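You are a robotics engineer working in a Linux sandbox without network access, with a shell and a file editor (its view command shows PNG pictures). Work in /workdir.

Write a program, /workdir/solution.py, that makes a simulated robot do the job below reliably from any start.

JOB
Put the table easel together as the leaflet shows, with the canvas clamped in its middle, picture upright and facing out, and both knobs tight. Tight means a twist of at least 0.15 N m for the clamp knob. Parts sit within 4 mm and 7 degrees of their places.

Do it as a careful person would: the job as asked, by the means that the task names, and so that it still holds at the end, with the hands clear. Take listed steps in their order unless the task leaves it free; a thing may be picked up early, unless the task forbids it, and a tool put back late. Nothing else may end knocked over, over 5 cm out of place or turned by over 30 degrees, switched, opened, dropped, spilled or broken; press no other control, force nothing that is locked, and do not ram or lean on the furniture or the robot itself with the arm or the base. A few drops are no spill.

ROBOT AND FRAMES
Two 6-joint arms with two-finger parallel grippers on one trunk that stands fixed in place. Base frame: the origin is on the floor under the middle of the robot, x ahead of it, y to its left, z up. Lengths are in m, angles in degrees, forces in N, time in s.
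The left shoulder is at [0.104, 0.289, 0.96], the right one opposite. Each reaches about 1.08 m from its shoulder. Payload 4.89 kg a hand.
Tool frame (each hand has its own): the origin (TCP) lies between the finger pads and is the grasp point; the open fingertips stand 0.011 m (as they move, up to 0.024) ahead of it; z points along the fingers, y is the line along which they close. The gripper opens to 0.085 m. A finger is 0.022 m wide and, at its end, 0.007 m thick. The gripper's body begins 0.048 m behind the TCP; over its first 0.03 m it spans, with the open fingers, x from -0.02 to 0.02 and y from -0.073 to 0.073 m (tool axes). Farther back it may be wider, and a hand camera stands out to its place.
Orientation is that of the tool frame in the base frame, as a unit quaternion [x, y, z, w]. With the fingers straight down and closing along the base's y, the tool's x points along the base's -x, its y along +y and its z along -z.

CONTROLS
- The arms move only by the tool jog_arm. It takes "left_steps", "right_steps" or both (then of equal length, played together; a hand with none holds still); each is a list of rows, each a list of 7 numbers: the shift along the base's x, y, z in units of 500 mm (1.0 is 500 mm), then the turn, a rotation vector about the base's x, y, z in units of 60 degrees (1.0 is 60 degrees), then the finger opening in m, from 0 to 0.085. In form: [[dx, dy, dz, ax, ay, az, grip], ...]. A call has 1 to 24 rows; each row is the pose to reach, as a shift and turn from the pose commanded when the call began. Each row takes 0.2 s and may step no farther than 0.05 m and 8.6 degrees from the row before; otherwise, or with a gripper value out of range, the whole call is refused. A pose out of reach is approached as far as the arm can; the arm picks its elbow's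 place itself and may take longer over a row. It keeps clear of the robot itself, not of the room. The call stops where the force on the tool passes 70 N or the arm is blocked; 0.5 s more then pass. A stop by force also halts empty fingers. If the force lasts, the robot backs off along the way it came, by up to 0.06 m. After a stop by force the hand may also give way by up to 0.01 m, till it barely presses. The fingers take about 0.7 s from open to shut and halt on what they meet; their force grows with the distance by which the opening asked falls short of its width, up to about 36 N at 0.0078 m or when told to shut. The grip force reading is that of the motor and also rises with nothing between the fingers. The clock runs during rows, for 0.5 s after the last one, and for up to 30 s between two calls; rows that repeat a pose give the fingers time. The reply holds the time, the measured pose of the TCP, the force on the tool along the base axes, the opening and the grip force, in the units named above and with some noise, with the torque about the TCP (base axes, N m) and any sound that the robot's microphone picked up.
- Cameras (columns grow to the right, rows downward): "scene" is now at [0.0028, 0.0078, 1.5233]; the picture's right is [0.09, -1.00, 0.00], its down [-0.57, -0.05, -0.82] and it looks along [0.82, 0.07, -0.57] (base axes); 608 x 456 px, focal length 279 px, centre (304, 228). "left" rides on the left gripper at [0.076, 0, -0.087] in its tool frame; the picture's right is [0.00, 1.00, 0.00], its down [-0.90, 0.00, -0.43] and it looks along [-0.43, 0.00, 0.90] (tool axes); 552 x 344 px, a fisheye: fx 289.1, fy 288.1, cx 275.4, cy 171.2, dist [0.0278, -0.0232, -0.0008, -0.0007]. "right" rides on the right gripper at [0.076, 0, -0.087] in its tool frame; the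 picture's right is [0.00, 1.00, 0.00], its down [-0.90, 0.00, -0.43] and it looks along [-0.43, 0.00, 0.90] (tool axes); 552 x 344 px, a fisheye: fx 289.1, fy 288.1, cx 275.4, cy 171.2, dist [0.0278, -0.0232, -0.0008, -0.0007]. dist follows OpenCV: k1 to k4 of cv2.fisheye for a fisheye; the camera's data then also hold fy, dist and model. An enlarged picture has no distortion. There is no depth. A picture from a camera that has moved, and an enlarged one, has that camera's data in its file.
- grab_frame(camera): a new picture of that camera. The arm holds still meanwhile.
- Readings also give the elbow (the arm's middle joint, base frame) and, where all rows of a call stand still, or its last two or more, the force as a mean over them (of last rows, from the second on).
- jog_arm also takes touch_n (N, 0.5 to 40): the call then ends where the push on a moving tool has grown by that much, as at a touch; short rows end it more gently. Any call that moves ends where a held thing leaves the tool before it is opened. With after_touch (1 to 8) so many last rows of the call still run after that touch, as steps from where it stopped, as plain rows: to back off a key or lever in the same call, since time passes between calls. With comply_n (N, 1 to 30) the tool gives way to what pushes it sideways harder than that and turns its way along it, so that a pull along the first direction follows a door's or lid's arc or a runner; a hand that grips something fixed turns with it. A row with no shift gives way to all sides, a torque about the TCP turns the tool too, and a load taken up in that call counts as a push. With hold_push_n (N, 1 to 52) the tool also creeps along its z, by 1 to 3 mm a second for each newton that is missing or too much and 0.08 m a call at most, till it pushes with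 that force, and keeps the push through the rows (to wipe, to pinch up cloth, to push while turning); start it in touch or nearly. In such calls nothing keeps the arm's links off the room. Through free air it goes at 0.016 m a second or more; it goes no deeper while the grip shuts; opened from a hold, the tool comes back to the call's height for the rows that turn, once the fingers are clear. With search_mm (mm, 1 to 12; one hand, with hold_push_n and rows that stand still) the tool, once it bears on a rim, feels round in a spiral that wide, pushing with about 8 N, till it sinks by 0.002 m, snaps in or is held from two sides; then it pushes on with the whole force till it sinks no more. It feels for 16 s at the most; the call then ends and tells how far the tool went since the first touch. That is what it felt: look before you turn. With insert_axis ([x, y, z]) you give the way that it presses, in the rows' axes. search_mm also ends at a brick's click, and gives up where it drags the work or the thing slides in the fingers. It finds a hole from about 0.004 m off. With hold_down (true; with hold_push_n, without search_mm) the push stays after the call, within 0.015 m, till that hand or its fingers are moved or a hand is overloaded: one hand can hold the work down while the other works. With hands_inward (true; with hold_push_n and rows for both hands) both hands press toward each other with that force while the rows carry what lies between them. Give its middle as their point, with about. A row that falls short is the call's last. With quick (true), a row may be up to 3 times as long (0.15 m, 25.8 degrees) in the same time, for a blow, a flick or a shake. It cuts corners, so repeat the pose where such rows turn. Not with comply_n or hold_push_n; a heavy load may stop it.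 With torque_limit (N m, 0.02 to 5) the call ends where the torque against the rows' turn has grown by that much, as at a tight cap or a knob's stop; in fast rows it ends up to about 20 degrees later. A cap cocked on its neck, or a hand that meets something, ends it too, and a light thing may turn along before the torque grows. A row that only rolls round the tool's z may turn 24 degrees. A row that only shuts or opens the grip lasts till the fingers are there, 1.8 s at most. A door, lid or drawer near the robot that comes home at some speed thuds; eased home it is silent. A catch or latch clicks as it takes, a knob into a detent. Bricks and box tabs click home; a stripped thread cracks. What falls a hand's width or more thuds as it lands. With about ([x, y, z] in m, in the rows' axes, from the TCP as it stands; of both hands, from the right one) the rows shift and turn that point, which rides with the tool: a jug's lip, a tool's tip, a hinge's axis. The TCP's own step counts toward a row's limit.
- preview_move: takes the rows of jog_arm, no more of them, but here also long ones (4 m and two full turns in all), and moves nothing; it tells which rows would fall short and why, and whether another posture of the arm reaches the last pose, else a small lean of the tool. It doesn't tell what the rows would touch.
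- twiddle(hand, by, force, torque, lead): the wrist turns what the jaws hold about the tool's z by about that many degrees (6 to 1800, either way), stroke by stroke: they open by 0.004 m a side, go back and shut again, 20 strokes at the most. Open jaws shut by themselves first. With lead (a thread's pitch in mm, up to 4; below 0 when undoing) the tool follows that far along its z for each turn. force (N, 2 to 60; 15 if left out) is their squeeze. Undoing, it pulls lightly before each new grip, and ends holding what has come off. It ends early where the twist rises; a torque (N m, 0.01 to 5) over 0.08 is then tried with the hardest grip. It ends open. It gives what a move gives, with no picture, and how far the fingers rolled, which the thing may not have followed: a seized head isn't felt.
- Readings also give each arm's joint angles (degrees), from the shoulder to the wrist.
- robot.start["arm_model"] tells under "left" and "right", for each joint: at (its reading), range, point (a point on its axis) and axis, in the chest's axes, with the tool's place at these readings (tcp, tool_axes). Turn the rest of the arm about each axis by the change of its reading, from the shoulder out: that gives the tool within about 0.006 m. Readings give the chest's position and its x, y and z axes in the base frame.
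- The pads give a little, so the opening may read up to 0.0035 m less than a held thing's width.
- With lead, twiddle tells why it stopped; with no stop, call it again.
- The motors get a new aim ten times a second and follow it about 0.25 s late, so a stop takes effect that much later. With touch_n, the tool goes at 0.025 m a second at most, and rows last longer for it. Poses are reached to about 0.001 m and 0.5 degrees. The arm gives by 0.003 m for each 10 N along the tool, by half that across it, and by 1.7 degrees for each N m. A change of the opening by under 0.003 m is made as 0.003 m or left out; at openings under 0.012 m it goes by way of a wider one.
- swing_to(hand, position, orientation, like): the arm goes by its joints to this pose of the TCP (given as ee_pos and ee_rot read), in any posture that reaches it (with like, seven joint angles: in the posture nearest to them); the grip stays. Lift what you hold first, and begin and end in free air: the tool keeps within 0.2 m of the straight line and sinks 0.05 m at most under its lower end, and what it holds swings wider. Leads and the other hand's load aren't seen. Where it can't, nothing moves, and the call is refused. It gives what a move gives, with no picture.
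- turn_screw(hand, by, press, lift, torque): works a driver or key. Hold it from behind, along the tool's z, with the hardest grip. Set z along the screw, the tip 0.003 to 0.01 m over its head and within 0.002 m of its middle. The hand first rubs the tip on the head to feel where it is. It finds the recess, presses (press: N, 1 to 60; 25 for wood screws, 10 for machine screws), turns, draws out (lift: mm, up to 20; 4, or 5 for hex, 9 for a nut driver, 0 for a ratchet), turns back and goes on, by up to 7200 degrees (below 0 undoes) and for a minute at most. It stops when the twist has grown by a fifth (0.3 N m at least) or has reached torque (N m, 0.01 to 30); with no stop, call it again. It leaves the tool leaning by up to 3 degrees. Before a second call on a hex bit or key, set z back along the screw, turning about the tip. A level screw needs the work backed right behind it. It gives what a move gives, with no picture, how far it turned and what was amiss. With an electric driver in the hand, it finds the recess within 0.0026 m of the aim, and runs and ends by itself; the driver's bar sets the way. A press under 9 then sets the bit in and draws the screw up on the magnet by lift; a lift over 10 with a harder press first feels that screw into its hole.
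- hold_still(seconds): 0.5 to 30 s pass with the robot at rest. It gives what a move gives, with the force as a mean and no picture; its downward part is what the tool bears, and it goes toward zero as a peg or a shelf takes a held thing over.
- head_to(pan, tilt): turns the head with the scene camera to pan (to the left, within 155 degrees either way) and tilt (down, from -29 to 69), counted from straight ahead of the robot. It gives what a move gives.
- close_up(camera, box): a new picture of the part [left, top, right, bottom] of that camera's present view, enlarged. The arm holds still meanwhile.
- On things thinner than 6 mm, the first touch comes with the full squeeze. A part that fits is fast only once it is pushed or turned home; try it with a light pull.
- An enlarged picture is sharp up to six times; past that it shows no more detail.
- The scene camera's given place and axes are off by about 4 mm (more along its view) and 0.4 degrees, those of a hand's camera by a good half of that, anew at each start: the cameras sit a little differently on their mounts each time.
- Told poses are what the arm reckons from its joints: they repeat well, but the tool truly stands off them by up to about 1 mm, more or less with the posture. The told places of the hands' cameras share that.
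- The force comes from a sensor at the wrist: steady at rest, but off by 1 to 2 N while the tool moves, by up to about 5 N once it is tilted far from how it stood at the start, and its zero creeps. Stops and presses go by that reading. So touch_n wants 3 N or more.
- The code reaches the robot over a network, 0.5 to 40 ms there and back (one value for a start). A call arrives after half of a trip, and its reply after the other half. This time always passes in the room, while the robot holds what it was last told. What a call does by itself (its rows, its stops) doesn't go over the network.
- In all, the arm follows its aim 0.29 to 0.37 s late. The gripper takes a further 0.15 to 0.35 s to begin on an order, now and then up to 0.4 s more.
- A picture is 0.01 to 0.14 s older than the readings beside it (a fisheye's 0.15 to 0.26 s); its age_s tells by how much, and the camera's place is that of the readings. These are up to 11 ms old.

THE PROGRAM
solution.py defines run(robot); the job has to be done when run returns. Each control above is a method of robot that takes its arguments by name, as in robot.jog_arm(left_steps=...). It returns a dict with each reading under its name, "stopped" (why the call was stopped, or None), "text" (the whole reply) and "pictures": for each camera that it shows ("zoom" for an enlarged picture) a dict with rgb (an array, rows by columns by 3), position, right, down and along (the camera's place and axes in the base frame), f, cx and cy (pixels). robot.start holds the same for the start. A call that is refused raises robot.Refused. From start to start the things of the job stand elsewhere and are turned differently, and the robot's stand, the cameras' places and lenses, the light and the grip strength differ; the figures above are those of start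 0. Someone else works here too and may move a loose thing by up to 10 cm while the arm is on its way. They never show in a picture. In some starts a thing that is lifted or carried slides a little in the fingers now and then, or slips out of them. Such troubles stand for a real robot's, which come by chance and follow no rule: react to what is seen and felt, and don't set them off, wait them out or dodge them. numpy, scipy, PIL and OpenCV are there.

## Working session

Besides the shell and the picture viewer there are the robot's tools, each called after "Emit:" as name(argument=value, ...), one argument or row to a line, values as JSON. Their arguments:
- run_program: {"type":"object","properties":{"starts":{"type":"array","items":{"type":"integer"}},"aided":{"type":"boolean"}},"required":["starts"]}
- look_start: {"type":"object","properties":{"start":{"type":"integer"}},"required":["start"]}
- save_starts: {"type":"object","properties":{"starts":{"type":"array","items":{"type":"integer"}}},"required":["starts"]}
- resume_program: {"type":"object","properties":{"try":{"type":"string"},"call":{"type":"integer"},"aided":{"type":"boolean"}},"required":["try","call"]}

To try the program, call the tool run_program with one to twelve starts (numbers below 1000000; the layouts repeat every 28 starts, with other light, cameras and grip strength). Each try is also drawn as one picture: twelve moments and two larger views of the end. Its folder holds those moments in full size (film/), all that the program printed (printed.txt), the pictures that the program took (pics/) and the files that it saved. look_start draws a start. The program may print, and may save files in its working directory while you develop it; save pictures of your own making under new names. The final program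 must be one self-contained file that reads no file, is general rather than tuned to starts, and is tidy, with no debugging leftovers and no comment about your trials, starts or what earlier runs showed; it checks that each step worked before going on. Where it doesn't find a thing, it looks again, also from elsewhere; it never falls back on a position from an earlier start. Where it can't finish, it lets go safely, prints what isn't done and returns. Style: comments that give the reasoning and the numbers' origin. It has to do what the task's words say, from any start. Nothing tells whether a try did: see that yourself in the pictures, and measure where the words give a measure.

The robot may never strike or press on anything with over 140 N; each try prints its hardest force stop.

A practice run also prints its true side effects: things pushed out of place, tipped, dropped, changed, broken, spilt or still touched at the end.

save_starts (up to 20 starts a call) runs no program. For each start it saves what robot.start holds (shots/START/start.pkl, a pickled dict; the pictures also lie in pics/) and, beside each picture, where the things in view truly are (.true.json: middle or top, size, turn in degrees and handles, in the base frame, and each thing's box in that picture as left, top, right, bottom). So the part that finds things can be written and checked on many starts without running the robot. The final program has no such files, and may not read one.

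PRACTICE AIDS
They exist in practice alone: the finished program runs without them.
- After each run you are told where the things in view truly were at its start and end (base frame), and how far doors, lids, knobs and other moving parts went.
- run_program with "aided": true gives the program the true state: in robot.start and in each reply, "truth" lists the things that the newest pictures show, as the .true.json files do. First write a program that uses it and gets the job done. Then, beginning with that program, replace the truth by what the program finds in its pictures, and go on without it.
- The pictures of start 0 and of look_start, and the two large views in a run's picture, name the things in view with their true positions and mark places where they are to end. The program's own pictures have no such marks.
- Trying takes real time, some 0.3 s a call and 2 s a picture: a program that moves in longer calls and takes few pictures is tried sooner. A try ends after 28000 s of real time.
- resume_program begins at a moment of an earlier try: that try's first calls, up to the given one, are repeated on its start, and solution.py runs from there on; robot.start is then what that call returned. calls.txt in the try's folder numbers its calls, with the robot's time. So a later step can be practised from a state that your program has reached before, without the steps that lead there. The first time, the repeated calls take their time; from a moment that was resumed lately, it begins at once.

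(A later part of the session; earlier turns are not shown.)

```bash
cd /workdir/dev; cat s7_handle.py
```

```text
# ---------------------------------------------------------------------------
# Taking parts up and passing them from hand to hand
#
# The easel is too far away for a hand to come at it from above, so the flat
# parts must be held from the front, by faces on which they lie. The hands pass
# each part on until one has it in a grasp that suits its place.
# ---------------------------------------------------------------------------

PLAY = 14 * MM          # how much wider than a part the fingers open round it
LET_GO = 8 * MM         # ... and to leave it
STANDOFFS = (0, 0.012, 0.025, 0.04, 0.06)      # places on a hand's straight way in, m from the grasp
LIFT = 0.035            # frees any part from its holder
# Where a part is out of reach square on: degrees by which the hand may be turned and tipped.
# A standing canvas can tip by 9 degrees in its rack; a lying part can turn on the table.
SKEWS = {True: ([(0, 0)], [(0, -4), (0, 4)], [(0, -7), (0, 7)]),
         False: ([(0, 0)], [(-10, 0), (10, 0)], [(-20, 0), (20, 0)])}


class Grasp:
    """A pinch, and the tool's pose in the part's frame.

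    With askew, the hand is put at that pose instead, wider open, and the closing
    fingers turn the part into the grasp.
    """

    def __init__(self, pinch, tool, cost=0.0, askew=None, twin=np.eye(4)):
        self.pinch, self.tool, self.cost, self.twin = pinch, tool, cost, twin
        self.entry = tool if askew is None else askew
        self.opening = round(min(WIDE_OPEN, pinch.width + (PLAY if askew is None else 3 * PLAY)), 3)

    def balls(self, standoffs=(0,), opening=None):
        """The open hand, in the part's frame."""
        return np.vstack([placed_balls(self.entry @ pose(-standoff * Z),
                                       hand_balls(opening or self.opening))
                          for standoff in standoffs])

    def turned(self, twin):
        """The same grasp on a part that is turned into itself."""
        return Grasp(self.pinch, twin @ self.tool, self.cost, twin=twin)


def grasp_at(pinch, spot, approach, closing, bite, cost=0.0):
    """The grasp whose fingertips reach bite mm past spot (mm), coming along approach."""
    tool = frame(np.array(spot) * MM, approach, closing)
    return Grasp(pinch, tool @ pose((bite * MM - fingertip(pinch.width)) * Z), cost)


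@functools.lru_cache(maxsize=None)
def all_grasps(kind):
    """Grasps all over a kind of part, the surest first."""
    grasps, reach = [], np.linalg.norm(kind.corners - kind.middle, axis=1).max()
    for pinch in kind.pinches:
        tip, half = fingertip(pinch.width), pinch.size / 2
        face = np.array(list(itertools.product(np.arange(-half[0] + MM, half[0], 2 * MM), (0,),
                                               np.arange(-half[1] + MM, half[1], 2 * MM))))
        inset = np.maximum(half - 7 * MM, 0)
        spots = [np.linspace(-h, h, 1 + 2 * round(h / (15 * MM))) if h > 7.5 * MM else (0,)
                 for h in inset]
        centre = apply(inv(pinch.at), kind.middle)
        for x, z, lean, bite in itertools.product(*spots, range(0, 360, 15), (4, 8, 13)):
            tool = pose((x, 0, z)) @ turn(Y, lean) @ pose((bite * MM - tip) * Z)
            local = apply(inv(tool), face)
            touched = face[(np.abs(local[:, 0]) < 11 * MM) & (local[:, 2] < tip)
                           & (local[:, 2] > tip - 36 * MM)]
            # A wide patch of contact near the part's middle holds it best against turning.
            patch = np.linalg.norm(touched - touched.mean(0), axis=1).mean()
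            lever = np.hypot(*(touched.mean(0) - centre)[::2])
            depth = tip - apply(inv(tool), touched.mean(0))[2]
            cost = (0.2 * reach + 0.5 * lever) / (4 * patch) + 4 * MM / depth
            for roll in (0, 180):
                grasp = Grasp(pinch, pinch.at @ tool @ turn(Z, roll), cost)
                shut = grasp.balls(opening=round(pinch.width, 4) + 4 * MM)
                if kind.solids.clearance(shut) > 1.5 * MM:
                    grasps.append(grasp)
    return sorted(grasps, key=lambda grasp: grasp.cost)


def side_by_side(one, other, room):
    """Whether two hands can hold a part at once, and each come from free air and go there."""
    if angle(one.tool[:3, 2], other.tool[:3, 2]) < 55:
        return False
    return all(ball_clearance(staying.balls(), going.balls([standoff])) > room + 4 * standoff ** 2
               for standoff in STANDOFFS for staying, going in ((one, other), (other, one)))


def meeting(rig, part, grasps, count=6000):
    """Where to hold a part for both hands to have it by these grasps, or None.

    That is low over the front of the board, so that a part that slips stays on the table.
    """
    places = np.tile(np.eye(4), (count, 1, 1))
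    places[:, :3, :3] = Rotation.random(count, random_state=rig.random).as_matrix()
    spots = rig.random.uniform((-0.11, -0.3, 0.09), (-0.02, 0.05, 0.22), (count, 3))
    places[:, :3, 3] = apply(rig.board.place, spots) - places[:, :3, :3] @ part.kind.middle
    joints = {hand: solve_arm(hand, places @ grasp.tool) for hand, grasp in grasps.items()}
    costs = 10 * spots[:, 2] + (1 - places[:, 2, 2])
    for hand, grasp in grasps.items():
        costs += strain(joints[hand]) + strain(solve_arm(hand, places @ grasp.tool @ shift(z=-70)))
    solids = rig.solids(but=[part])
    for i in in_order(costs, 150):
        links = [arm_at(hand, joints[hand][i])[1] for hand in grasps]
        hands = [placed_balls(places[i], grasp.balls(STANDOFFS[::4])) for grasp in grasps.values()]
        if (solids.clearance(np.vstack([*links, *hands, placed_balls(places[i], part.kind.balls)]))
                > 25 * MM and ball_clearance(links[0], np.vstack([links[1], hands[1]])) > 25 * MM
                and ball_clearance(links[1], hands[0]) > 25 * MM):
            return places[i]
    return None


def relay(rig, part, hand, grasp, wanted, count):
    """So many passes, each a (grasp, place), that bring a held part into a wanted grasp; or None."""
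    taker, tries = OTHER[hand], 0
    if not wanted[taker if count % 2 else hand]:
        return None
    room = min(6 * MM, 0.1 * part.kind.size.max())
    for option in wanted[taker] if count == 1 else all_grasps(part.kind)[:2500]:
        if not side_by_side(grasp, option, room):
            continue
        later = [] if count == 1 else relay(rig, part, taker, option, wanted, count - 1)
        if later is not None:
            place = meeting(rig, part, {hand: grasp, taker: option})
            if place is not None:
                return [(option, place), *later]
        tries += 1
        if tries > (10 if count == 1 else 150):
            break
    return None


def way_in(part, hand, grasp, solids):
    """Room that the hand has at a grasp on a lying part, and the direction to come in from."""
    tool = part.place @ grasp.entry
    for way in (unit(Z - share * tool[:3, 2]) for share in (0, 1, 100)):
        tools = [moved(tool, way * standoff) for standoff in STANDOFFS]
        joints = solve_arm(hand, np.array([*tools, moved(tool, LIFT * Z)]))
        if np.isnan(joints).any():
            continue
        coming = np.vstack([placed_balls(T, hand_balls(grasp.opening)) for T in tools])
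        room = solids.clearance(np.vstack([coming, placed_balls(tool, hand_balls(grasp.pinch.width))]))
        if (room > 1.5 * MM and solids.clearance(arm_at(hand, joints[0])[1]) > 3 * MM
                and part.kind.solids.clearance(placed_balls(inv(part.place), coming)) > 1.5 * MM):
            return room, way
    return None


def pick_options(rig, part, hand, grasps, skew, most):
    """The best of these grasps that the hand can take where the part lies: (cost, grasp, way).

    skew: by how many degrees the hand is turned about the vertical and tipped toward a pad,
    round the spot under the fingertips.
    """
    if not grasps:
        return []
    tools = part.place @ np.array([grasp.tool for grasp in grasps])
    pivots = tools[:, :3, 3] + 0.015 * tools[:, :3, 2]
    pivots[:, 2] = part.corners()[:, 2].min()
    spins = Rotation.from_rotvec(skew[0] * Z + skew[1] * np.cross(Z, tools[:, :3, 1]), degrees=True)
    tools[:, :3, :3] = spins.as_matrix() @ tools[:, :3, :3]
    tools[:, :3, 3] = pivots + spins.apply(tools[:, :3, 3] - pivots)
    costs = strain(solve_arm(hand, tools)) + [grasp.cost for grasp in grasps] + 0.5 * tools[:, 2, 2]
    costs += rig.whim * rig.random.random(len(costs))
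    # No finger can get under a part, and no hand can come up from below.
    costs[(np.abs(tools[:, 2, 1]) > 0.6) | (tools[:, 2, 2] > 0.05)] = np.inf
    solids, options = rig.solids(but=[part]), []
    for i in in_order(costs, 2500):
        grasp = Grasp(grasps[i].pinch, grasps[i].tool,
                      askew=inv(part.place) @ tools[i] if any(skew) else None)
        if solids.clearance(placed_balls(part.place, grasp.balls())) > 1.5 * MM:
            found = way_in(part, hand, grasp, solids)
            if found:
                options.append((costs[i] + max(0, 1 - found[0] / (4 * MM)), grasp, found[1]))
                if len(options) == most:
                    break
    return sorted(options, key=lambda option: option[0])


def choose_pick(rig, part, wanted):
    """Grasp, way in and hand for taking the part up, and the fewest passes that are to follow."""
    standing = np.ptp(part.corners()[:, 2]) > 0.1
    for skews in SKEWS[standing]:
        direct = [(*option, hand) for hand in SIDE for skew in skews
                  for option in pick_options(rig, part, hand, wanted[hand], skew, 5)]
        if direct:
            return *min(direct, key=lambda option: option[0])[1:], []
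        options = {hand: sorted((option for skew in skews for option in
                                 pick_options(rig, part, hand, all_grasps(part.kind), skew, 40)),
                                key=lambda option: option[0]) for hand in SIDE}
        for count, hand in itertools.product((1, 2, 3), SIDE):
            for _, grasp, way in options[hand][:40 if count == 1 else 4]:
                passes = relay(rig, part, hand, Grasp(grasp.pinch, grasp.tool), wanted, count)
                if passes:
                    return grasp, way, hand, passes
    raise Setback(f"no grasp for the {part.kind.name}")


def take(rig, hand, part, grasp):
    """Shuts the fingers on the part and checks by their opening that they have it."""
    rig.set_fingers(hand, 0)
    if not -4.5 * MM < rig.width(hand) - grasp.pinch.width < 6 * MM:
        rig.set_fingers(hand, grasp.opening)
        return False
    # The pads square the part up and centre it; only its place along them is as it was seen.
    error = inv(grasp.entry) @ inv(part.place) @ rig.tool(hand)
    slide = pose(error[:3, 3] * (1, 0, 1)) @ turn(Y, rotation_between(np.eye(4), error)[1])
    part.hand, part.grasp = hand, Grasp(grasp.pinch, grasp.tool @ slide)
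    return True


def see_lying(rig, hand, part, near, mm):
    """Fits a part that lies on the table to a picture from the hand. False if it isn't there."""
    corners = part.corners()
    view = rig.snap(hand, np.clip(np.vstack([corners + 0.012, corners - 0.012]),
                                  near - 0.11, near + 0.11))
    before = part.place
    reach = np.linalg.norm(part.kind.corners - part.kind.middle, axis=1).max()
    fit([view], [part], rig.seen(), [Doubt([part], (mm, mm, 0.7), (0.5, 0.5, mm * MM / reach * 40))])
    share, count = support([view], [part], rig.seen())
    if share < 0.45 or count < 20:
        part.place = before
        return False
    return True


def pick_up(rig, part, wanted):
    grasp, way, hand, passes = choose_pick(rig, part, wanted)
    above = moved(part.place @ grasp.entry, way * STANDOFFS[-1])
    make_way(rig, hand, above)
    rig.set_fingers(hand, grasp.opening)
    rig.travel(hand, above)
    if not see_lying(rig, hand, part, (part.place @ grasp.entry)[:3, 3], 3):
        raise Setback(f"the {part.kind.name} isn't where it was")
    part.rested = part.place
    rig.glide(hand, moved(part.place @ grasp.entry, way * STANDOFFS[2]))
    if rig.glide(hand, part.place @ grasp.entry, 3, touch_n=5) or not take(rig, hand, part, grasp):
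        rig.glide(hand, moved(rig.tool(hand), way * STANDOFFS[-1]))
        raise Setback(f"the {hand} hand didn't get the {part.kind.name}")
    if rig.glide(hand, moved(rig.tool(hand), LIFT * Z), 5):
        raise Setback(f"the lift of the {part.kind.name} was stopped")
    return passes


def make_way(rig, hand, tool):
    """Parks the other arm if it stands near where this one is or is to go."""
    both = np.vstack([rig.body(hand), rig.body(hand, solve_arm(hand, tool))])
    if ball_clearance(both, rig.body(OTHER[hand])) < 0.06:
        rig.park(OTHER[hand])


def held_doubt(rig, part, mm, degrees):
    """A held part can slide along the pads and turn between them, and hardly otherwise."""
    pads = rig.tool(part.hand) @ pose((fingertip(part.grasp.pinch.width) - 10 * MM) * Z)
    return Doubt([part], (mm, 0.7, mm), (0.7, degrees, 0.7), pads)


def see_held(rig, part, views, mates=(), doubts=()):
    """Fits a held part, and the things that it is to meet, to the views."""
    things, world = [part, *mates], rig.seen()
    start = [(member, member.place) for member in world + views]
    results = []
    for mm, degrees in ((2, 2), (7, 9)):
        for member, place in start:
            member.place = place
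        for doubt in doubts:
            doubt.step = np.zeros(6)
        fit(views, things, world, [held_doubt(rig, part, mm, degrees), *doubts])
        results.append((support(views, [part], world)[0], [member.place for member, _ in start]))
        if results[-1][0] > 0.7:
            break
    share, places = max(results, key=lambda result: result[0])
    for (member, _), place in zip(start, places):
        member.place = place
    part.grasp = Grasp(part.grasp.pinch, inv(part.place) @ rig.tool(part.hand))
    return share


def hand_over(rig, part, grasp, place):
    """Passes the part to the other hand, unless it has slid so that the hands would meet."""
    giver, taker = part.hand, OTHER[part.hand]
    make_way(rig, giver, place @ part.grasp.tool)
    rig.travel(giver, place @ part.grasp.tool)
    rig.set_fingers(taker, grasp.opening)
    rig.travel(taker, part.place @ grasp.tool @ pose(-STANDOFFS[-1] * Z))
    views = [rig.snap(hand, np.vstack([part.corners(), cube(part.middle(), 25)]))
             for hand in (taker, giver)]
    if see_held(rig, part, views, doubts=[Doubt(views[1:], 0.5, 0.1)]) < 0.5:
        raise Setback(f"the {part.kind.name} isn't seen in the fingers")
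    if not side_by_side(part.grasp, grasp, 0):
        return
    rig.glide(taker, part.place @ grasp.tool @ pose(-STANDOFFS[-1] * Z), rest=0)
    given = part.grasp
    if rig.glide(taker, part.place @ grasp.tool, 3, touch_n=5) or not take(rig, taker, part, grasp):
        rig.glide(taker, rig.tool(taker) @ pose(-STANDOFFS[-1] * Z))
        raise Setback(f"the {taker} hand didn't get the {part.kind.name}")
    rig.set_fingers(giver, given.opening)
    rig.glide(giver, rig.aim[giver] @ pose(-STANDOFFS[-1] * Z), 10)


def set_down(rig, part):
    """Lays a held part down on a free patch of the board, as flat as the grasp allows."""
    hand, kind, count = part.hand, part.kind, 6000
    ground = Ground(rig.board.place, [thing for thing in rig.seen() if thing is not part])
    spots = rig.random.uniform((-0.1, -0.33), (0.05, 0.3), (count, 2))
    places = ground.lay(kind, spots, lying_spins(kind, count, rig.random))
    tools = places @ part.grasp.tool
    above = shift(z=30) @ tools
    heights = (places[:, :3, :3] @ kind.middle + places[:, :3, 3])[:, 2]
    costs = strain(solve_arm(hand, tools)) + strain(solve_arm(hand, above)) + 200 * heights
    solids, others = rig.solids(), rig.solids(but=[rig.board, rig.room])
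    for i in in_order(costs, count):
        if (solids.clearance(rig.body(hand, solve_arm(hand, tools[i]), WIDE_OPEN, load=False)) > 0
                and others.clearance(placed_balls(places[i], kind.balls)) > 25 * MM):
            make_way(rig, hand, above[i])
            rig.travel(hand, above[i])
            rig.glide(hand, shift(z=-10) @ tools[i], 2, touch_n=4)
            return let_go(rig, part)
    raise Setback(f"no room to lay the {kind.name} down")


def let_go(rig, part):
    hand, part.hand, part.rested = part.hand, None, part.place
    open_and_leave(rig, hand)


def open_and_leave(rig, hand):
    rig.set_fingers(hand, rig.width(hand) + LET_GO)
    rig.glide(hand, rig.aim[hand] @ shift(z=-40), 8)


def suits(grasp, wanted):
    """Whether a grasp is near enough to one of those wanted."""
    gaps = (gap(grasp.tool, other.tool) for other in wanted)
    return any(distance < 6 * MM and degrees < 9 for distance, degrees in gaps)


def fetch(rig, part, wanted):
    """Brings the part into one of the grasps that are wanted for either hand."""
    passes = [] if part.hand else pick_up(rig, part, wanted)
    for _ in range(6):
        if suits(part.grasp, wanted[part.hand]):
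            return
        giver = part.hand
        if not (passes and side_by_side(part.grasp, passes[0][0], MM)):
            plans = (relay(rig, part, part.hand, part.grasp, wanted, count) for count in (1, 2, 3))
            passes = next(filter(None, plans), None)
        if passes:
            hand_over(rig, part, *passes[0])
            passes = passes[1:] if part.hand != giver else []
    raise Setback(f"the {part.kind.name} can't be brought into a useful grasp")
```

```bash
cd /workdir/dev; cat s8_easel.py
```

```text
# ---------------------------------------------------------------------------
# Putting the parts in their places
# ---------------------------------------------------------------------------

ATTEMPTS = 9            # at one step


class Seat:
    """Where a part belongs. It gets there along its own z axis, from above.

    place: gives the part's pose when it is home; mates: the things that it meets on its way;
    rim: how far above home (mm) it first can catch on them; looks: the heights at which it is
    lined up by sight; spots: the points of it (mm) that those pictures are to show, seen about
    along sight; slant: how far it keeps to the front for each mm above the rim; push: the force
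    (N) that the easel bears on the way in.
    """

    ways = list(itertools.product(SIDE, (0, 180)))      # hands, and their rolls on the grasps

    def __init__(self, part, place, mates, grasps, rim, looks, spots, sight, push=8, slant=0,
                 offset=np.eye(4)):
        self.part, self.place, self.mates, self.grasps = part, place, mates, grasps
        self.rim, self.looks, self.spots, self.sight = rim, looks, np.array(spots) * MM, sight
        self.push, self.slant, self.offset = push, slant, offset

    def at(self, height):
        return self.place() @ self.offset @ shift(-self.slant * max(0, height - self.rim - 3), 0, height)

    def height(self):
        """How far the part is above home, in mm."""
        return (inv(self.at(0)) @ self.part.place)[2, 3] / MM

    def is_over(self):
        """Whether the part is on or near its way in."""
        return gap(self.part.place, self.at(self.height()))[0] < 15 * MM and self.height() > -8

    def is_home(self):
        """Whether the part is well within the 4 mm and 7 degrees that the job allows."""
        off = min((inv(self.place()) @ self.part.place @ twin for twin in self.part.kind.twins),
                  key=lambda off: gap(off, np.eye(4))[1])
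        middle = self.part.kind.middle
        degrees = angle(off[:3, 2], Z) if self.part.kind.round else gap(off, np.eye(4))[1]
        return np.linalg.norm(apply(off, middle) - middle) < 3 * MM and degrees < 5

    def fill(self, rig):
        bring(rig, self)
        lower(rig, self)
        hand = self.part.hand
        let_go(rig, self.part)
        look_at_seat(rig, self, hand)
        if not self.is_home():
            raise Setback(f"the {self.part.kind.name} didn't stay in its place")


def usable(rig, seat):
    """For each hand the grasps with which it can bring the part home and leave it."""
    solids, wanted = rig.solids(but=[seat.part]), {hand: [] for hand in SIDE}
    for (hand, roll), grasp in itertools.product(seat.ways, seat.grasps):
        tool = grasp.tool @ turn(Z, roll)
        tools = np.array([seat.at(0) @ tool, seat.at(0) @ tool @ shift(z=-40),
                          seat.at(seat.rim) @ tool, seat.at(seat.looks[0] + 12) @ tool])
        joints = solve_arm(hand, tools)
        if np.isnan(joints).any():
            continue
        fingers = padded(hand_balls(grasp.pinch.width + LET_GO), 0.035)
        finger_room = min(solids.clearance(placed_balls(T, fingers)) for T in tools)
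        arm_room = min(solids.clearance(arm_at(hand, q)[1]) for q in joints)
        if finger_room > 0 and arm_room > 2 * MM:
            cost = grasp.cost + strain(joints).max() + max(0, 1 - arm_room / (20 * MM))
            wanted[hand] += map(Grasp(grasp.pinch, tool, cost).turned, seat.part.kind.twins)
    return {hand: sorted(grasps, key=lambda grasp: grasp.cost) for hand, grasps in wanted.items()}


def turn_to_suit(rig, part, wanted):
    """Of the turns that leave the held part the same, takes the one its grasp was chosen for."""
    best = min(wanted, key=lambda grasp: gap(grasp.tool, part.grasp.tool)[1] + 5 * grasp.cost)
    part.grasp = part.grasp.turned(inv(best.twin))
    part.place = rig.tool(part.hand) @ inv(part.grasp.tool)


def square_up(rig, but=()):
    """Takes the fitted parts to be just in their seats."""
    for thing in rig.easel:
        if thing.seat and thing not in but:
            thing.place = thing.seat.place()


def play_of(rig, part):
    """How far a part of the easel may be from where it would be with everything square."""
    if part.kind is BASE:                   # it has about 1 mm of play in its cleats
        return Doubt(rig.easel, (0.7, 0.7, 0.1), (0.05, 0.05, 0.5))
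    if part.kind is UPRIGHT:                # 0.2 mm of play each way in a socket 40 mm deep
        return Doubt([part], 0.4, (0.45, 0.45, 0.8), part.place @ shift(z=SOCKET_DEPTH / 2))
    return Doubt([part], (1.5, 1.5, 0.7), 0.7)


def views_of(rig, hand, points):
    """Pictures by the other hand, this one and the head, and the doubts of their cameras."""
    views = [rig.snap(camera, points) for camera in (OTHER[hand], hand, "scene")]
    return views, [Doubt([view], 0.5, 0.1) for view in views]


def look_at_joint(rig, seat):
    """Finds the held part and its mates in the same pictures, so that camera errors cancel."""
    part = seat.part
    views, doubts = views_of(rig, part.hand, np.vstack(
        [cube(spot, 22) for height in (seat.rim, seat.height())
         for spot in apply(seat.at(height), seat.spots)]))
    square_up(rig)
    share = see_held(rig, part, views, seat.mates, [play_of(rig, mate) for mate in seat.mates] + doubts)
    square_up(rig, seat.mates)
    if share < 0.5:
        raise Setback(f"the {part.kind.name} isn't seen in the fingers")


def carry(rig, part, place, pace=4, **options):
    """Moves a held part straight to a pose, allowing for how the tool stands off its aim."""
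    return rig.line(part.hand, place @ inv(part.place) @ rig.aim[part.hand], pace, **options)


def line_up(rig, seat):
    part, hand = seat.part, seat.part.hand
    above = seat.at(seat.looks[0] + 12) @ part.grasp.tool
    make_way(rig, hand, above)
    rig.travel(hand, above)
    for height in seat.looks:
        if carry(rig, part, seat.at(height), touch_n=6):
            raise Setback(f"the {part.kind.name} met something on its way")
        if height == seat.looks[0]:
            spots = np.vstack([apply(seat.at(h), seat.spots) for h in (seat.rim + 1, height)])
            home = solve_arm(hand, seat.at(0) @ part.grasp.tool)
            sight = np.array(seat.sight) * (1, SIDE[hand], 1)
            rig.watch(OTHER[hand], spots, sight, avoid=rig.body(hand, home))
        for _ in range(3):
            look_at_joint(rig, seat)
            distance, degrees = gap(part.place, seat.at(height))
            carry(rig, part, seat.at(height))
            if distance < 4 * MM and degrees < 3:
                break


def feel_in(rig, seat, force):
    """From the rim, lets the hand feel round for the way in."""
    hand = seat.part.hand
    rig.play(hand, [rig.aim[hand]] * 4, hold_push_n=force, search_mm=3,
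             insert_axis=(-seat.at(0)[:3, 2]).tolist())
    rig.aim[hand] = rig.tool(hand)


def lower(rig, seat):
    part = seat.part
    carry(rig, part, seat.at(seat.rim + 3), 3, touch_n=4, rest=1)
    if slide(rig, seat, min(8, seat.height() - 1), 0.7, 3.5):
        if seat.push >= 8:
            feel_in(rig, seat, 8)
        if seat.height() > seat.rim - 3:
            raise Setback(f"the {part.kind.name} didn't go in")
    if seat.height() > 6:
        slide(rig, seat, seat.height() - 4, 5 if seat.push >= 8 else 1.5, seat.push)
    slide(rig, seat, seat.height() + 4, 0.7, min(5, seat.push))
    if abs(seat.height()) > 3:
        raise Setback(f"the {part.kind.name} isn't home")


def slide(rig, seat, mm, pace, force):
    hand = seat.part.hand
    return rig.line(hand, moved(rig.aim[hand], -seat.at(0)[:3, 2] * mm * MM), pace, touch_n=force)


def look_at_seat(rig, seat, hand):
    """Finds how a part sits once the hand has left it."""
    part, things = seat.part, [*seat.mates, seat.part]
    views, doubts = views_of(rig, hand, np.vstack(
        [cube(spot, 30) for spot in apply(seat.place(), [*seat.spots, part.kind.middle])]))
    square_up(rig)
    part.place = seat.place()
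    fit(views, things, rig.seen(), [play_of(rig, thing) for thing in things] + doubts)
    if support(views, [part], rig.seen())[0] < 0.5:
        raise Setback(f"the {part.kind.name} isn't seen in its place")


def take_stock(rig, seat, start_over):
    """After a setback: backs the part out if it is still held, and else finds out where it is."""
    part = seat.part
    with contextlib.suppress(Setback):
        rig.rest(1.5)                       # fingers that have lost their part need time to shut
    if part.hand:
        if seat.is_over() and seat.height() < seat.looks[0]:
            slide(rig, seat, seat.height() - seat.looks[0], 3, 8)
        if not start_over or part.kind is CANVAS:       # laid flat, the canvas can't be taken again
            return
        set_down(rig, part)
    if part.place is not None:
        part.place = seat.place() if seat.is_over() and seat.height() < seat.rim else part.rested
    clear_away(rig)
    guess = part.place
    locate(rig, part, guess)
    if part.place is None:
        raise Setback(f"the {part.kind.name} wasn't found")
    if guess is not None and gap(guess, part.place)[0] > 10 * MM:
        # Whatever lay along its way may have been pushed aside.
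        trail = np.vstack([placed_balls(between(guess, part.place, share), part.kind.balls)
                           for share in np.linspace(0, 1, 6)])
        for other in [thing for thing in rig.things if thing is not part and thing not in rig.easel]:
            if (other.place is not None
                    and other.kind.solids.clearance(placed_balls(inv(other.place), trail)) < 3 * MM):
                locate(rig, other, other.place)


def clear_away(rig):
    for hand in SIDE:
        if not rig.opening[hand]:
            open_and_leave(rig, hand)
        rig.park(hand)


def bring(rig, seat):
    """Brings the part from wherever it is to just over its seat."""
    wanted = usable(rig, seat)
    fetch(rig, seat.part, wanted)
    turn_to_suit(rig, seat.part, wanted[seat.part.hand])
    line_up(rig, seat)


def put_in(rig, seat):
    """Does one step of the leaflet, afresh after each setback."""
    part = seat.part
    for attempt in range(ATTEMPTS):
        try:
            rig.whim = 0.4 * max(0, attempt - 1)
            if attempt or part.place is None:
                take_stock(rig, seat, start_over=attempt in (3, 6))
            if part.hand or not seat.is_home():
                seat.fill(rig)
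            part.seat = seat
            rig.easel.append(part)
            return
        except Setback as setback:
            print(f"Setback: {setback}.")
    raise Setback(f"the {part.kind.name} couldn't be put in")


# ---------------------------------------------------------------------------
# The knobs. No arm reaches over the studs, so the wrist can't roll them on: the
# hand comes from the front and swings about the stud, stroke by stroke.
# ---------------------------------------------------------------------------

THREAD_START = 6.8      # so far over the rail (mm) a knob that is slipped on meets the thread
THREAD_TURNS = 6        # from there to the rail
PITCH = 1               # mm
# Once a knob bears, its twist grows by 0.011 N m a degree, and one difference of
# readings is unsure by 0.06 N m. So two short strokes running that each end over
# TIGHT leave it at 0.3 to 0.6 N m, safely over the 0.15 that are asked for.
SHORT_STROKE, TIGHT = 18, 0.2


class Stud(Seat):
    """A knob's seat. Heights count from the start of the thread."""

    ways = [("left", 0)]        # that arm reaches farther round; from below, its camera sees the hole
    tight = False

    def is_home(self):
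        return self.tight and super().is_home()

    def fill(self, rig):
        knob, hand = self.part, self.ways[0][0]
        if knob.hand or not self.is_over() or self.height() > self.rim - 3:
            bring(rig, self)
            lower(rig, self)
            # The first stroke is made while the hand still holds the knob square to the stud.
            rig.park(OTHER[hand])
            low = max(-55, sweep(rig, self, hand, knob.grasp.tool)[0])
            swing(rig, hand, self.place(), low, low / 360 * PITCH)
            let_go(rig, knob)
        self.tight = screw_down(rig, self, hand)
        open_and_leave(rig, hand)
        look_at_seat(rig, self, hand)
        if not self.is_home():
            raise Setback("a knob didn't get tight on the rail")


def sweep(rig, seat, hand, tool):
    """Between which turns about the stud (degrees) the hand is free with this grasp."""
    solids = rig.solids(but=[seat.part])
    balls = padded(hand_balls(KNOB.pinches[0].width + LET_GO), 0.07)    # a swinging wrist cuts corners

    def free(yaw):
        at = seat.place() @ turn(Z, yaw) @ tool
        q, drawn_back = solve_arm(hand, np.array([at, at @ shift(z=-40)]))
        return (strain(q) < 0.6 and strain(drawn_back) < 1.5
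                and solids.clearance(placed_balls(at, balls)) > 0
                and solids.clearance(arm_at(hand, q)[1]) > 10 * MM)
    return [way * max(itertools.takewhile(lambda far: free(way * far), range(0, 95, 5)), default=0)
            for way in (-1, 1)]


def swing(rig, hand, axis, degrees, mm):
    """Turns the tool about the z axis of a pose while it moves so far along it."""
    shares = np.linspace(0, 1, int(abs(degrees) / 8.4) + 2)
    rows = [axis @ turn(Z, degrees * share) @ shift(z=mm * share) @ inv(axis) @ rig.aim[hand]
            for share in [*shares[1:], 1]]
    if rig.play(hand, rows):
        raise Setback("a stroke at a knob was stopped")


def height_on_stud(rig, seat, hand):
    """How far over the rail the knob is seen, in mm."""
    knob, upright = seat.part, seat.mates[0]
    view = rig.snap(hand, cube(knob.middle(), 35))
    fit([view], [upright, knob], rig.seen(), [Doubt([view], 1, 0.1),
                                              Doubt([knob], (0.3, 0.3, 1.5), (1, 1, 0.01), knob.place)])
    return (inv(seat.place()) @ knob.place)[2, 3] / MM


def screw_down(rig, seat, hand):
    """Strokes a knob that is on its stud until it is tight. False if it never gets so."""
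    knob, axis = seat.part, seat.place()
    grasp, (low, high) = max(((grasp, sweep(rig, seat, hand, grasp.tool)) for grasp in seat.grasps),
                             key=lambda option: np.ptp(option[1]) - 50 * option[0].cost)
    opening = grasp.pinch.width + LET_GO
    height = (inv(axis) @ knob.place)[2, 3] / MM
    to_go = min(height / PITCH, THREAD_TURNS - 0.2) * 360
    rig.set_fingers(hand, opening)
    rig.travel(hand, axis @ shift(z=height) @ grasp.tool @ shift(z=-40))
    rig.glide(hand, axis @ shift(z=height) @ grasp.tool, 5)

    def twist_read():
        return np.dot(rig.reading[hand + "_ft_torque"], axis[:3, 2])

    yaw = firm = 0
    for stroke in range(70):
        # Long strokes till a quarter turn is left, then short ones.
        span = np.clip(to_go - 90, SHORT_STROKE, high - low)
        start = np.clip(span / 2, low + span, high)
        swing(rig, hand, axis, start - yaw, max(0, to_go / 360 * PITCH) - height)
        height = max(0, to_go / 360 * PITCH)
        if stroke % 6 == 5:                 # a thread may catch late, and pads may slip
            knob.place = axis @ shift(z=height)
            to_go = max(to_go, (height_on_stud(rig, seat, hand) - 0.4) / PITCH * 360)
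        rig.set_fingers(hand, 0)
        if abs(rig.width(hand) - grasp.pinch.width) > 4 * MM:
            raise Setback("a knob isn't on its stud")
        sink = min(height, span / 360 * PITCH)
        swing(rig, hand, axis, -span, -sink)
        yaw, height, to_go = start - span, height - sink, to_go - span
        # The sensor's zero changes with the hand's pose, so it is read again there, unloaded.
        loaded = twist_read()
        rig.set_fingers(hand, opening)
        firm = firm + 1 if loaded - twist_read() > TIGHT else 0
        if firm == 2:
            return True
    return False


# ---------------------------------------------------------------------------
# The job
# ---------------------------------------------------------------------------

def leaning(degrees, yaw=0):
    """The direction toward the easel's back, tipped down and then turned to the left."""
    return (turn(Z, yaw) @ turn(Y, degrees))[:3, 0]


def seats(rig):
    """The leaflet's steps 2 to 9. Its step 1, the base, lies ready between its cleats."""
    uprights, pegs, knobs = ([t for t in rig.things if t.kind is kind] for kind in (UPRIGHT, PEG, KNOB))
    base, ledge, canvas, clamp, rail, cup = (next(t for t in rig.things if t.kind is kind)
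                                             for kind in (BASE, LEDGE, CANVAS, CLAMP, RAIL, CUP))
    both = [(0, -SPAN, 0), (0, SPAN, 0)]

    def across(height):
        """Midway between the uprights, so high above their feet."""
        right, left = (upright.place @ shift(z=height) for upright in uprights)
        return frame((right + left)[:3, 3] / 2, (right + left)[:3, 2], (left - right)[:3, 3])

    def from_front(pinch, bite):
        """Grasps by a bar's thickness, in its middle."""
        spot = pinch.at[:3, 3] / MM - (pinch.size[0] / 2 / MM, 0, 0)
        return [grasp_at(pinch, spot, X, Z, bite)]

    for upright, y in zip(uprights, (-SPAN, SPAN)):
        yield Seat(upright, lambda y=y: base.place @ BLOCK @ shift(0, y, -SOCKET_DEPTH), [base],
                   [grasp_at(UPRIGHT.pinches[0], (0, 0, 115), leaning(lean), Y, 9, lean / 50)
                    for lean in (15, 25)],
                   SOCKET_DEPTH, [SOCKET_DEPTH + 13], [(0, 0, 0)], (0.6, 0.6, -0.55))
    for peg, upright in zip(pegs, uprights):
        yield Seat(peg, lambda upright=upright: upright.place @ shift(-7, 0, PEG_HOLE) @ ALONG_HOLE,
                   [base, upright],
                   [grasp_at(PEG.pinches[0], (0, 0, 12), leaning(90 + lean), Y, 5, lean / 50)
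                    for lean in (15, 25, 35)],
                   PEG_PIN, [PEG_PIN + 8], [(0, 0, -PEG_PIN), (0, 0, 0)], (0.45, 0.8, -0.4), push=3.5)
    ledge_height, from_side = PEG_HOLE + 7, (0.6, 0.75, -0.25)
    rim = UPRIGHT_LENGTH - ledge_height
    yield Seat(ledge, lambda: across(ledge_height), uprights, from_front(LEDGE.pinches[1], 16),
               rim, [rim + 36, rim + 11], both, from_side)
    # Beside an upright, 14 mm of the canvas are free for the fingers. Where the arms don't reach
    # that far back, the canvas is stood on the ledge more upright and settles back by itself.
    by_edge = [grasp_at(CANVAS.pinches[0], (0, 80 * side, z), leaning(lean, -90 * side), X, bite, cost)
               for side in (1, -1) for z, cost in ((65, 0), (40, 0.2))
               for lean, bite in ((20, 9), (35, 7), (50, 5))]
    for tilt in (0, 5, 10):
        seat = Seat(canvas, lambda: ledge.place @ shift(-15.3, 0, BAR), [ledge, *uprights], by_edge,
                    7, [7 + 15], [(0, -80, 0), (0, 80, 0), (0, 0, 60)], (0.9, 0.3, -0.4), slant=1,
                    offset=shift(-8) @ turn(Y, -tilt) @ shift(8))
        if any(grasp.cost < 0.6 for grasp in usable(rig, seat)["left"]):
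            break
    yield seat
    clamp_height = ledge_height + BAR + CANVAS_HEIGHT
    rim = UPRIGHT_LENGTH - clamp_height
    yield Seat(clamp, lambda: across(clamp_height), uprights, from_front(CLAMP.pinches[1], 8),
               rim, [rim + 36, rim + 11], both, from_side)
    rim = STUD_END - UPRIGHT_LENGTH
    yield Seat(rail, lambda: across(UPRIGHT_LENGTH), uprights, from_front(RAIL.pinches[1], 18),
               rim, [rim + 10], both, from_side)
    rim -= RAIL_THICKNESS + THREAD_START
    for knob, upright in zip(knobs, uprights):
        yield Stud(knob, lambda upright=upright: upright.place @ shift(z=UPRIGHT_LENGTH + RAIL_THICKNESS),
                   [upright],
                   [grasp_at(KNOB.pinches[0], (0, 0, 16), leaning(lean), Y, 8, lean / 100)
                    for lean in (8, 20, 35)],
                   rim, [rim + 6], [(0, 0, 0)], (0.15, 1, 0), push=3, offset=shift(z=THREAD_START))
    yield Seat(cup, lambda: base.place @ CUP_RECESS @ shift(z=-RECESS_DEPTH), [base],
               [grasp_at(CUP.pinches[0], (0, 0, 28), leaning(lean), Y, 8, (90 - lean) / 100)
                for lean in (90, 70, 50, 35)],
               RECESS_DEPTH, [RECESS_DEPTH + 12], [(0, 0, 0)], (0.5, 0.7, -0.5))


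def survey(rig):
    """Finds the board, the parts in its holders and the four that lie loose."""
    for attempt in range(3):
        try:
            find_board(rig)
            views = calibrate(rig)
            break
        except Setback:
            if attempt == 2:
                raise
    for kind in (CLAMP, CUP, KNOB, KNOB):
        rig.things.append(Thing(kind))
        with contextlib.suppress(Setback):              # it is looked for again when it is due
            locate(rig, rig.things[-1], views=views)
    rig.searching = False


def run(robot):
    rig = Rig(robot)
    try:
        survey(rig)
        for seat in seats(rig):
            put_in(rig, seat)
        print("The easel is put together, and both knobs are tight.")
    except (Setback, robot.Refused) as trouble:
        left = ", ".join(thing.kind.name for thing in rig.things if thing not in rig.easel)
        print(f"Not finished: {trouble}. Still to be fitted: {left or 'all parts'}.")
    with contextlib.suppress(Setback, robot.Refused):
        for thing in rig.things:
            if thing.hand:
                set_down(rig, thing)
        if rig.things:
            clear_away(rig)
```

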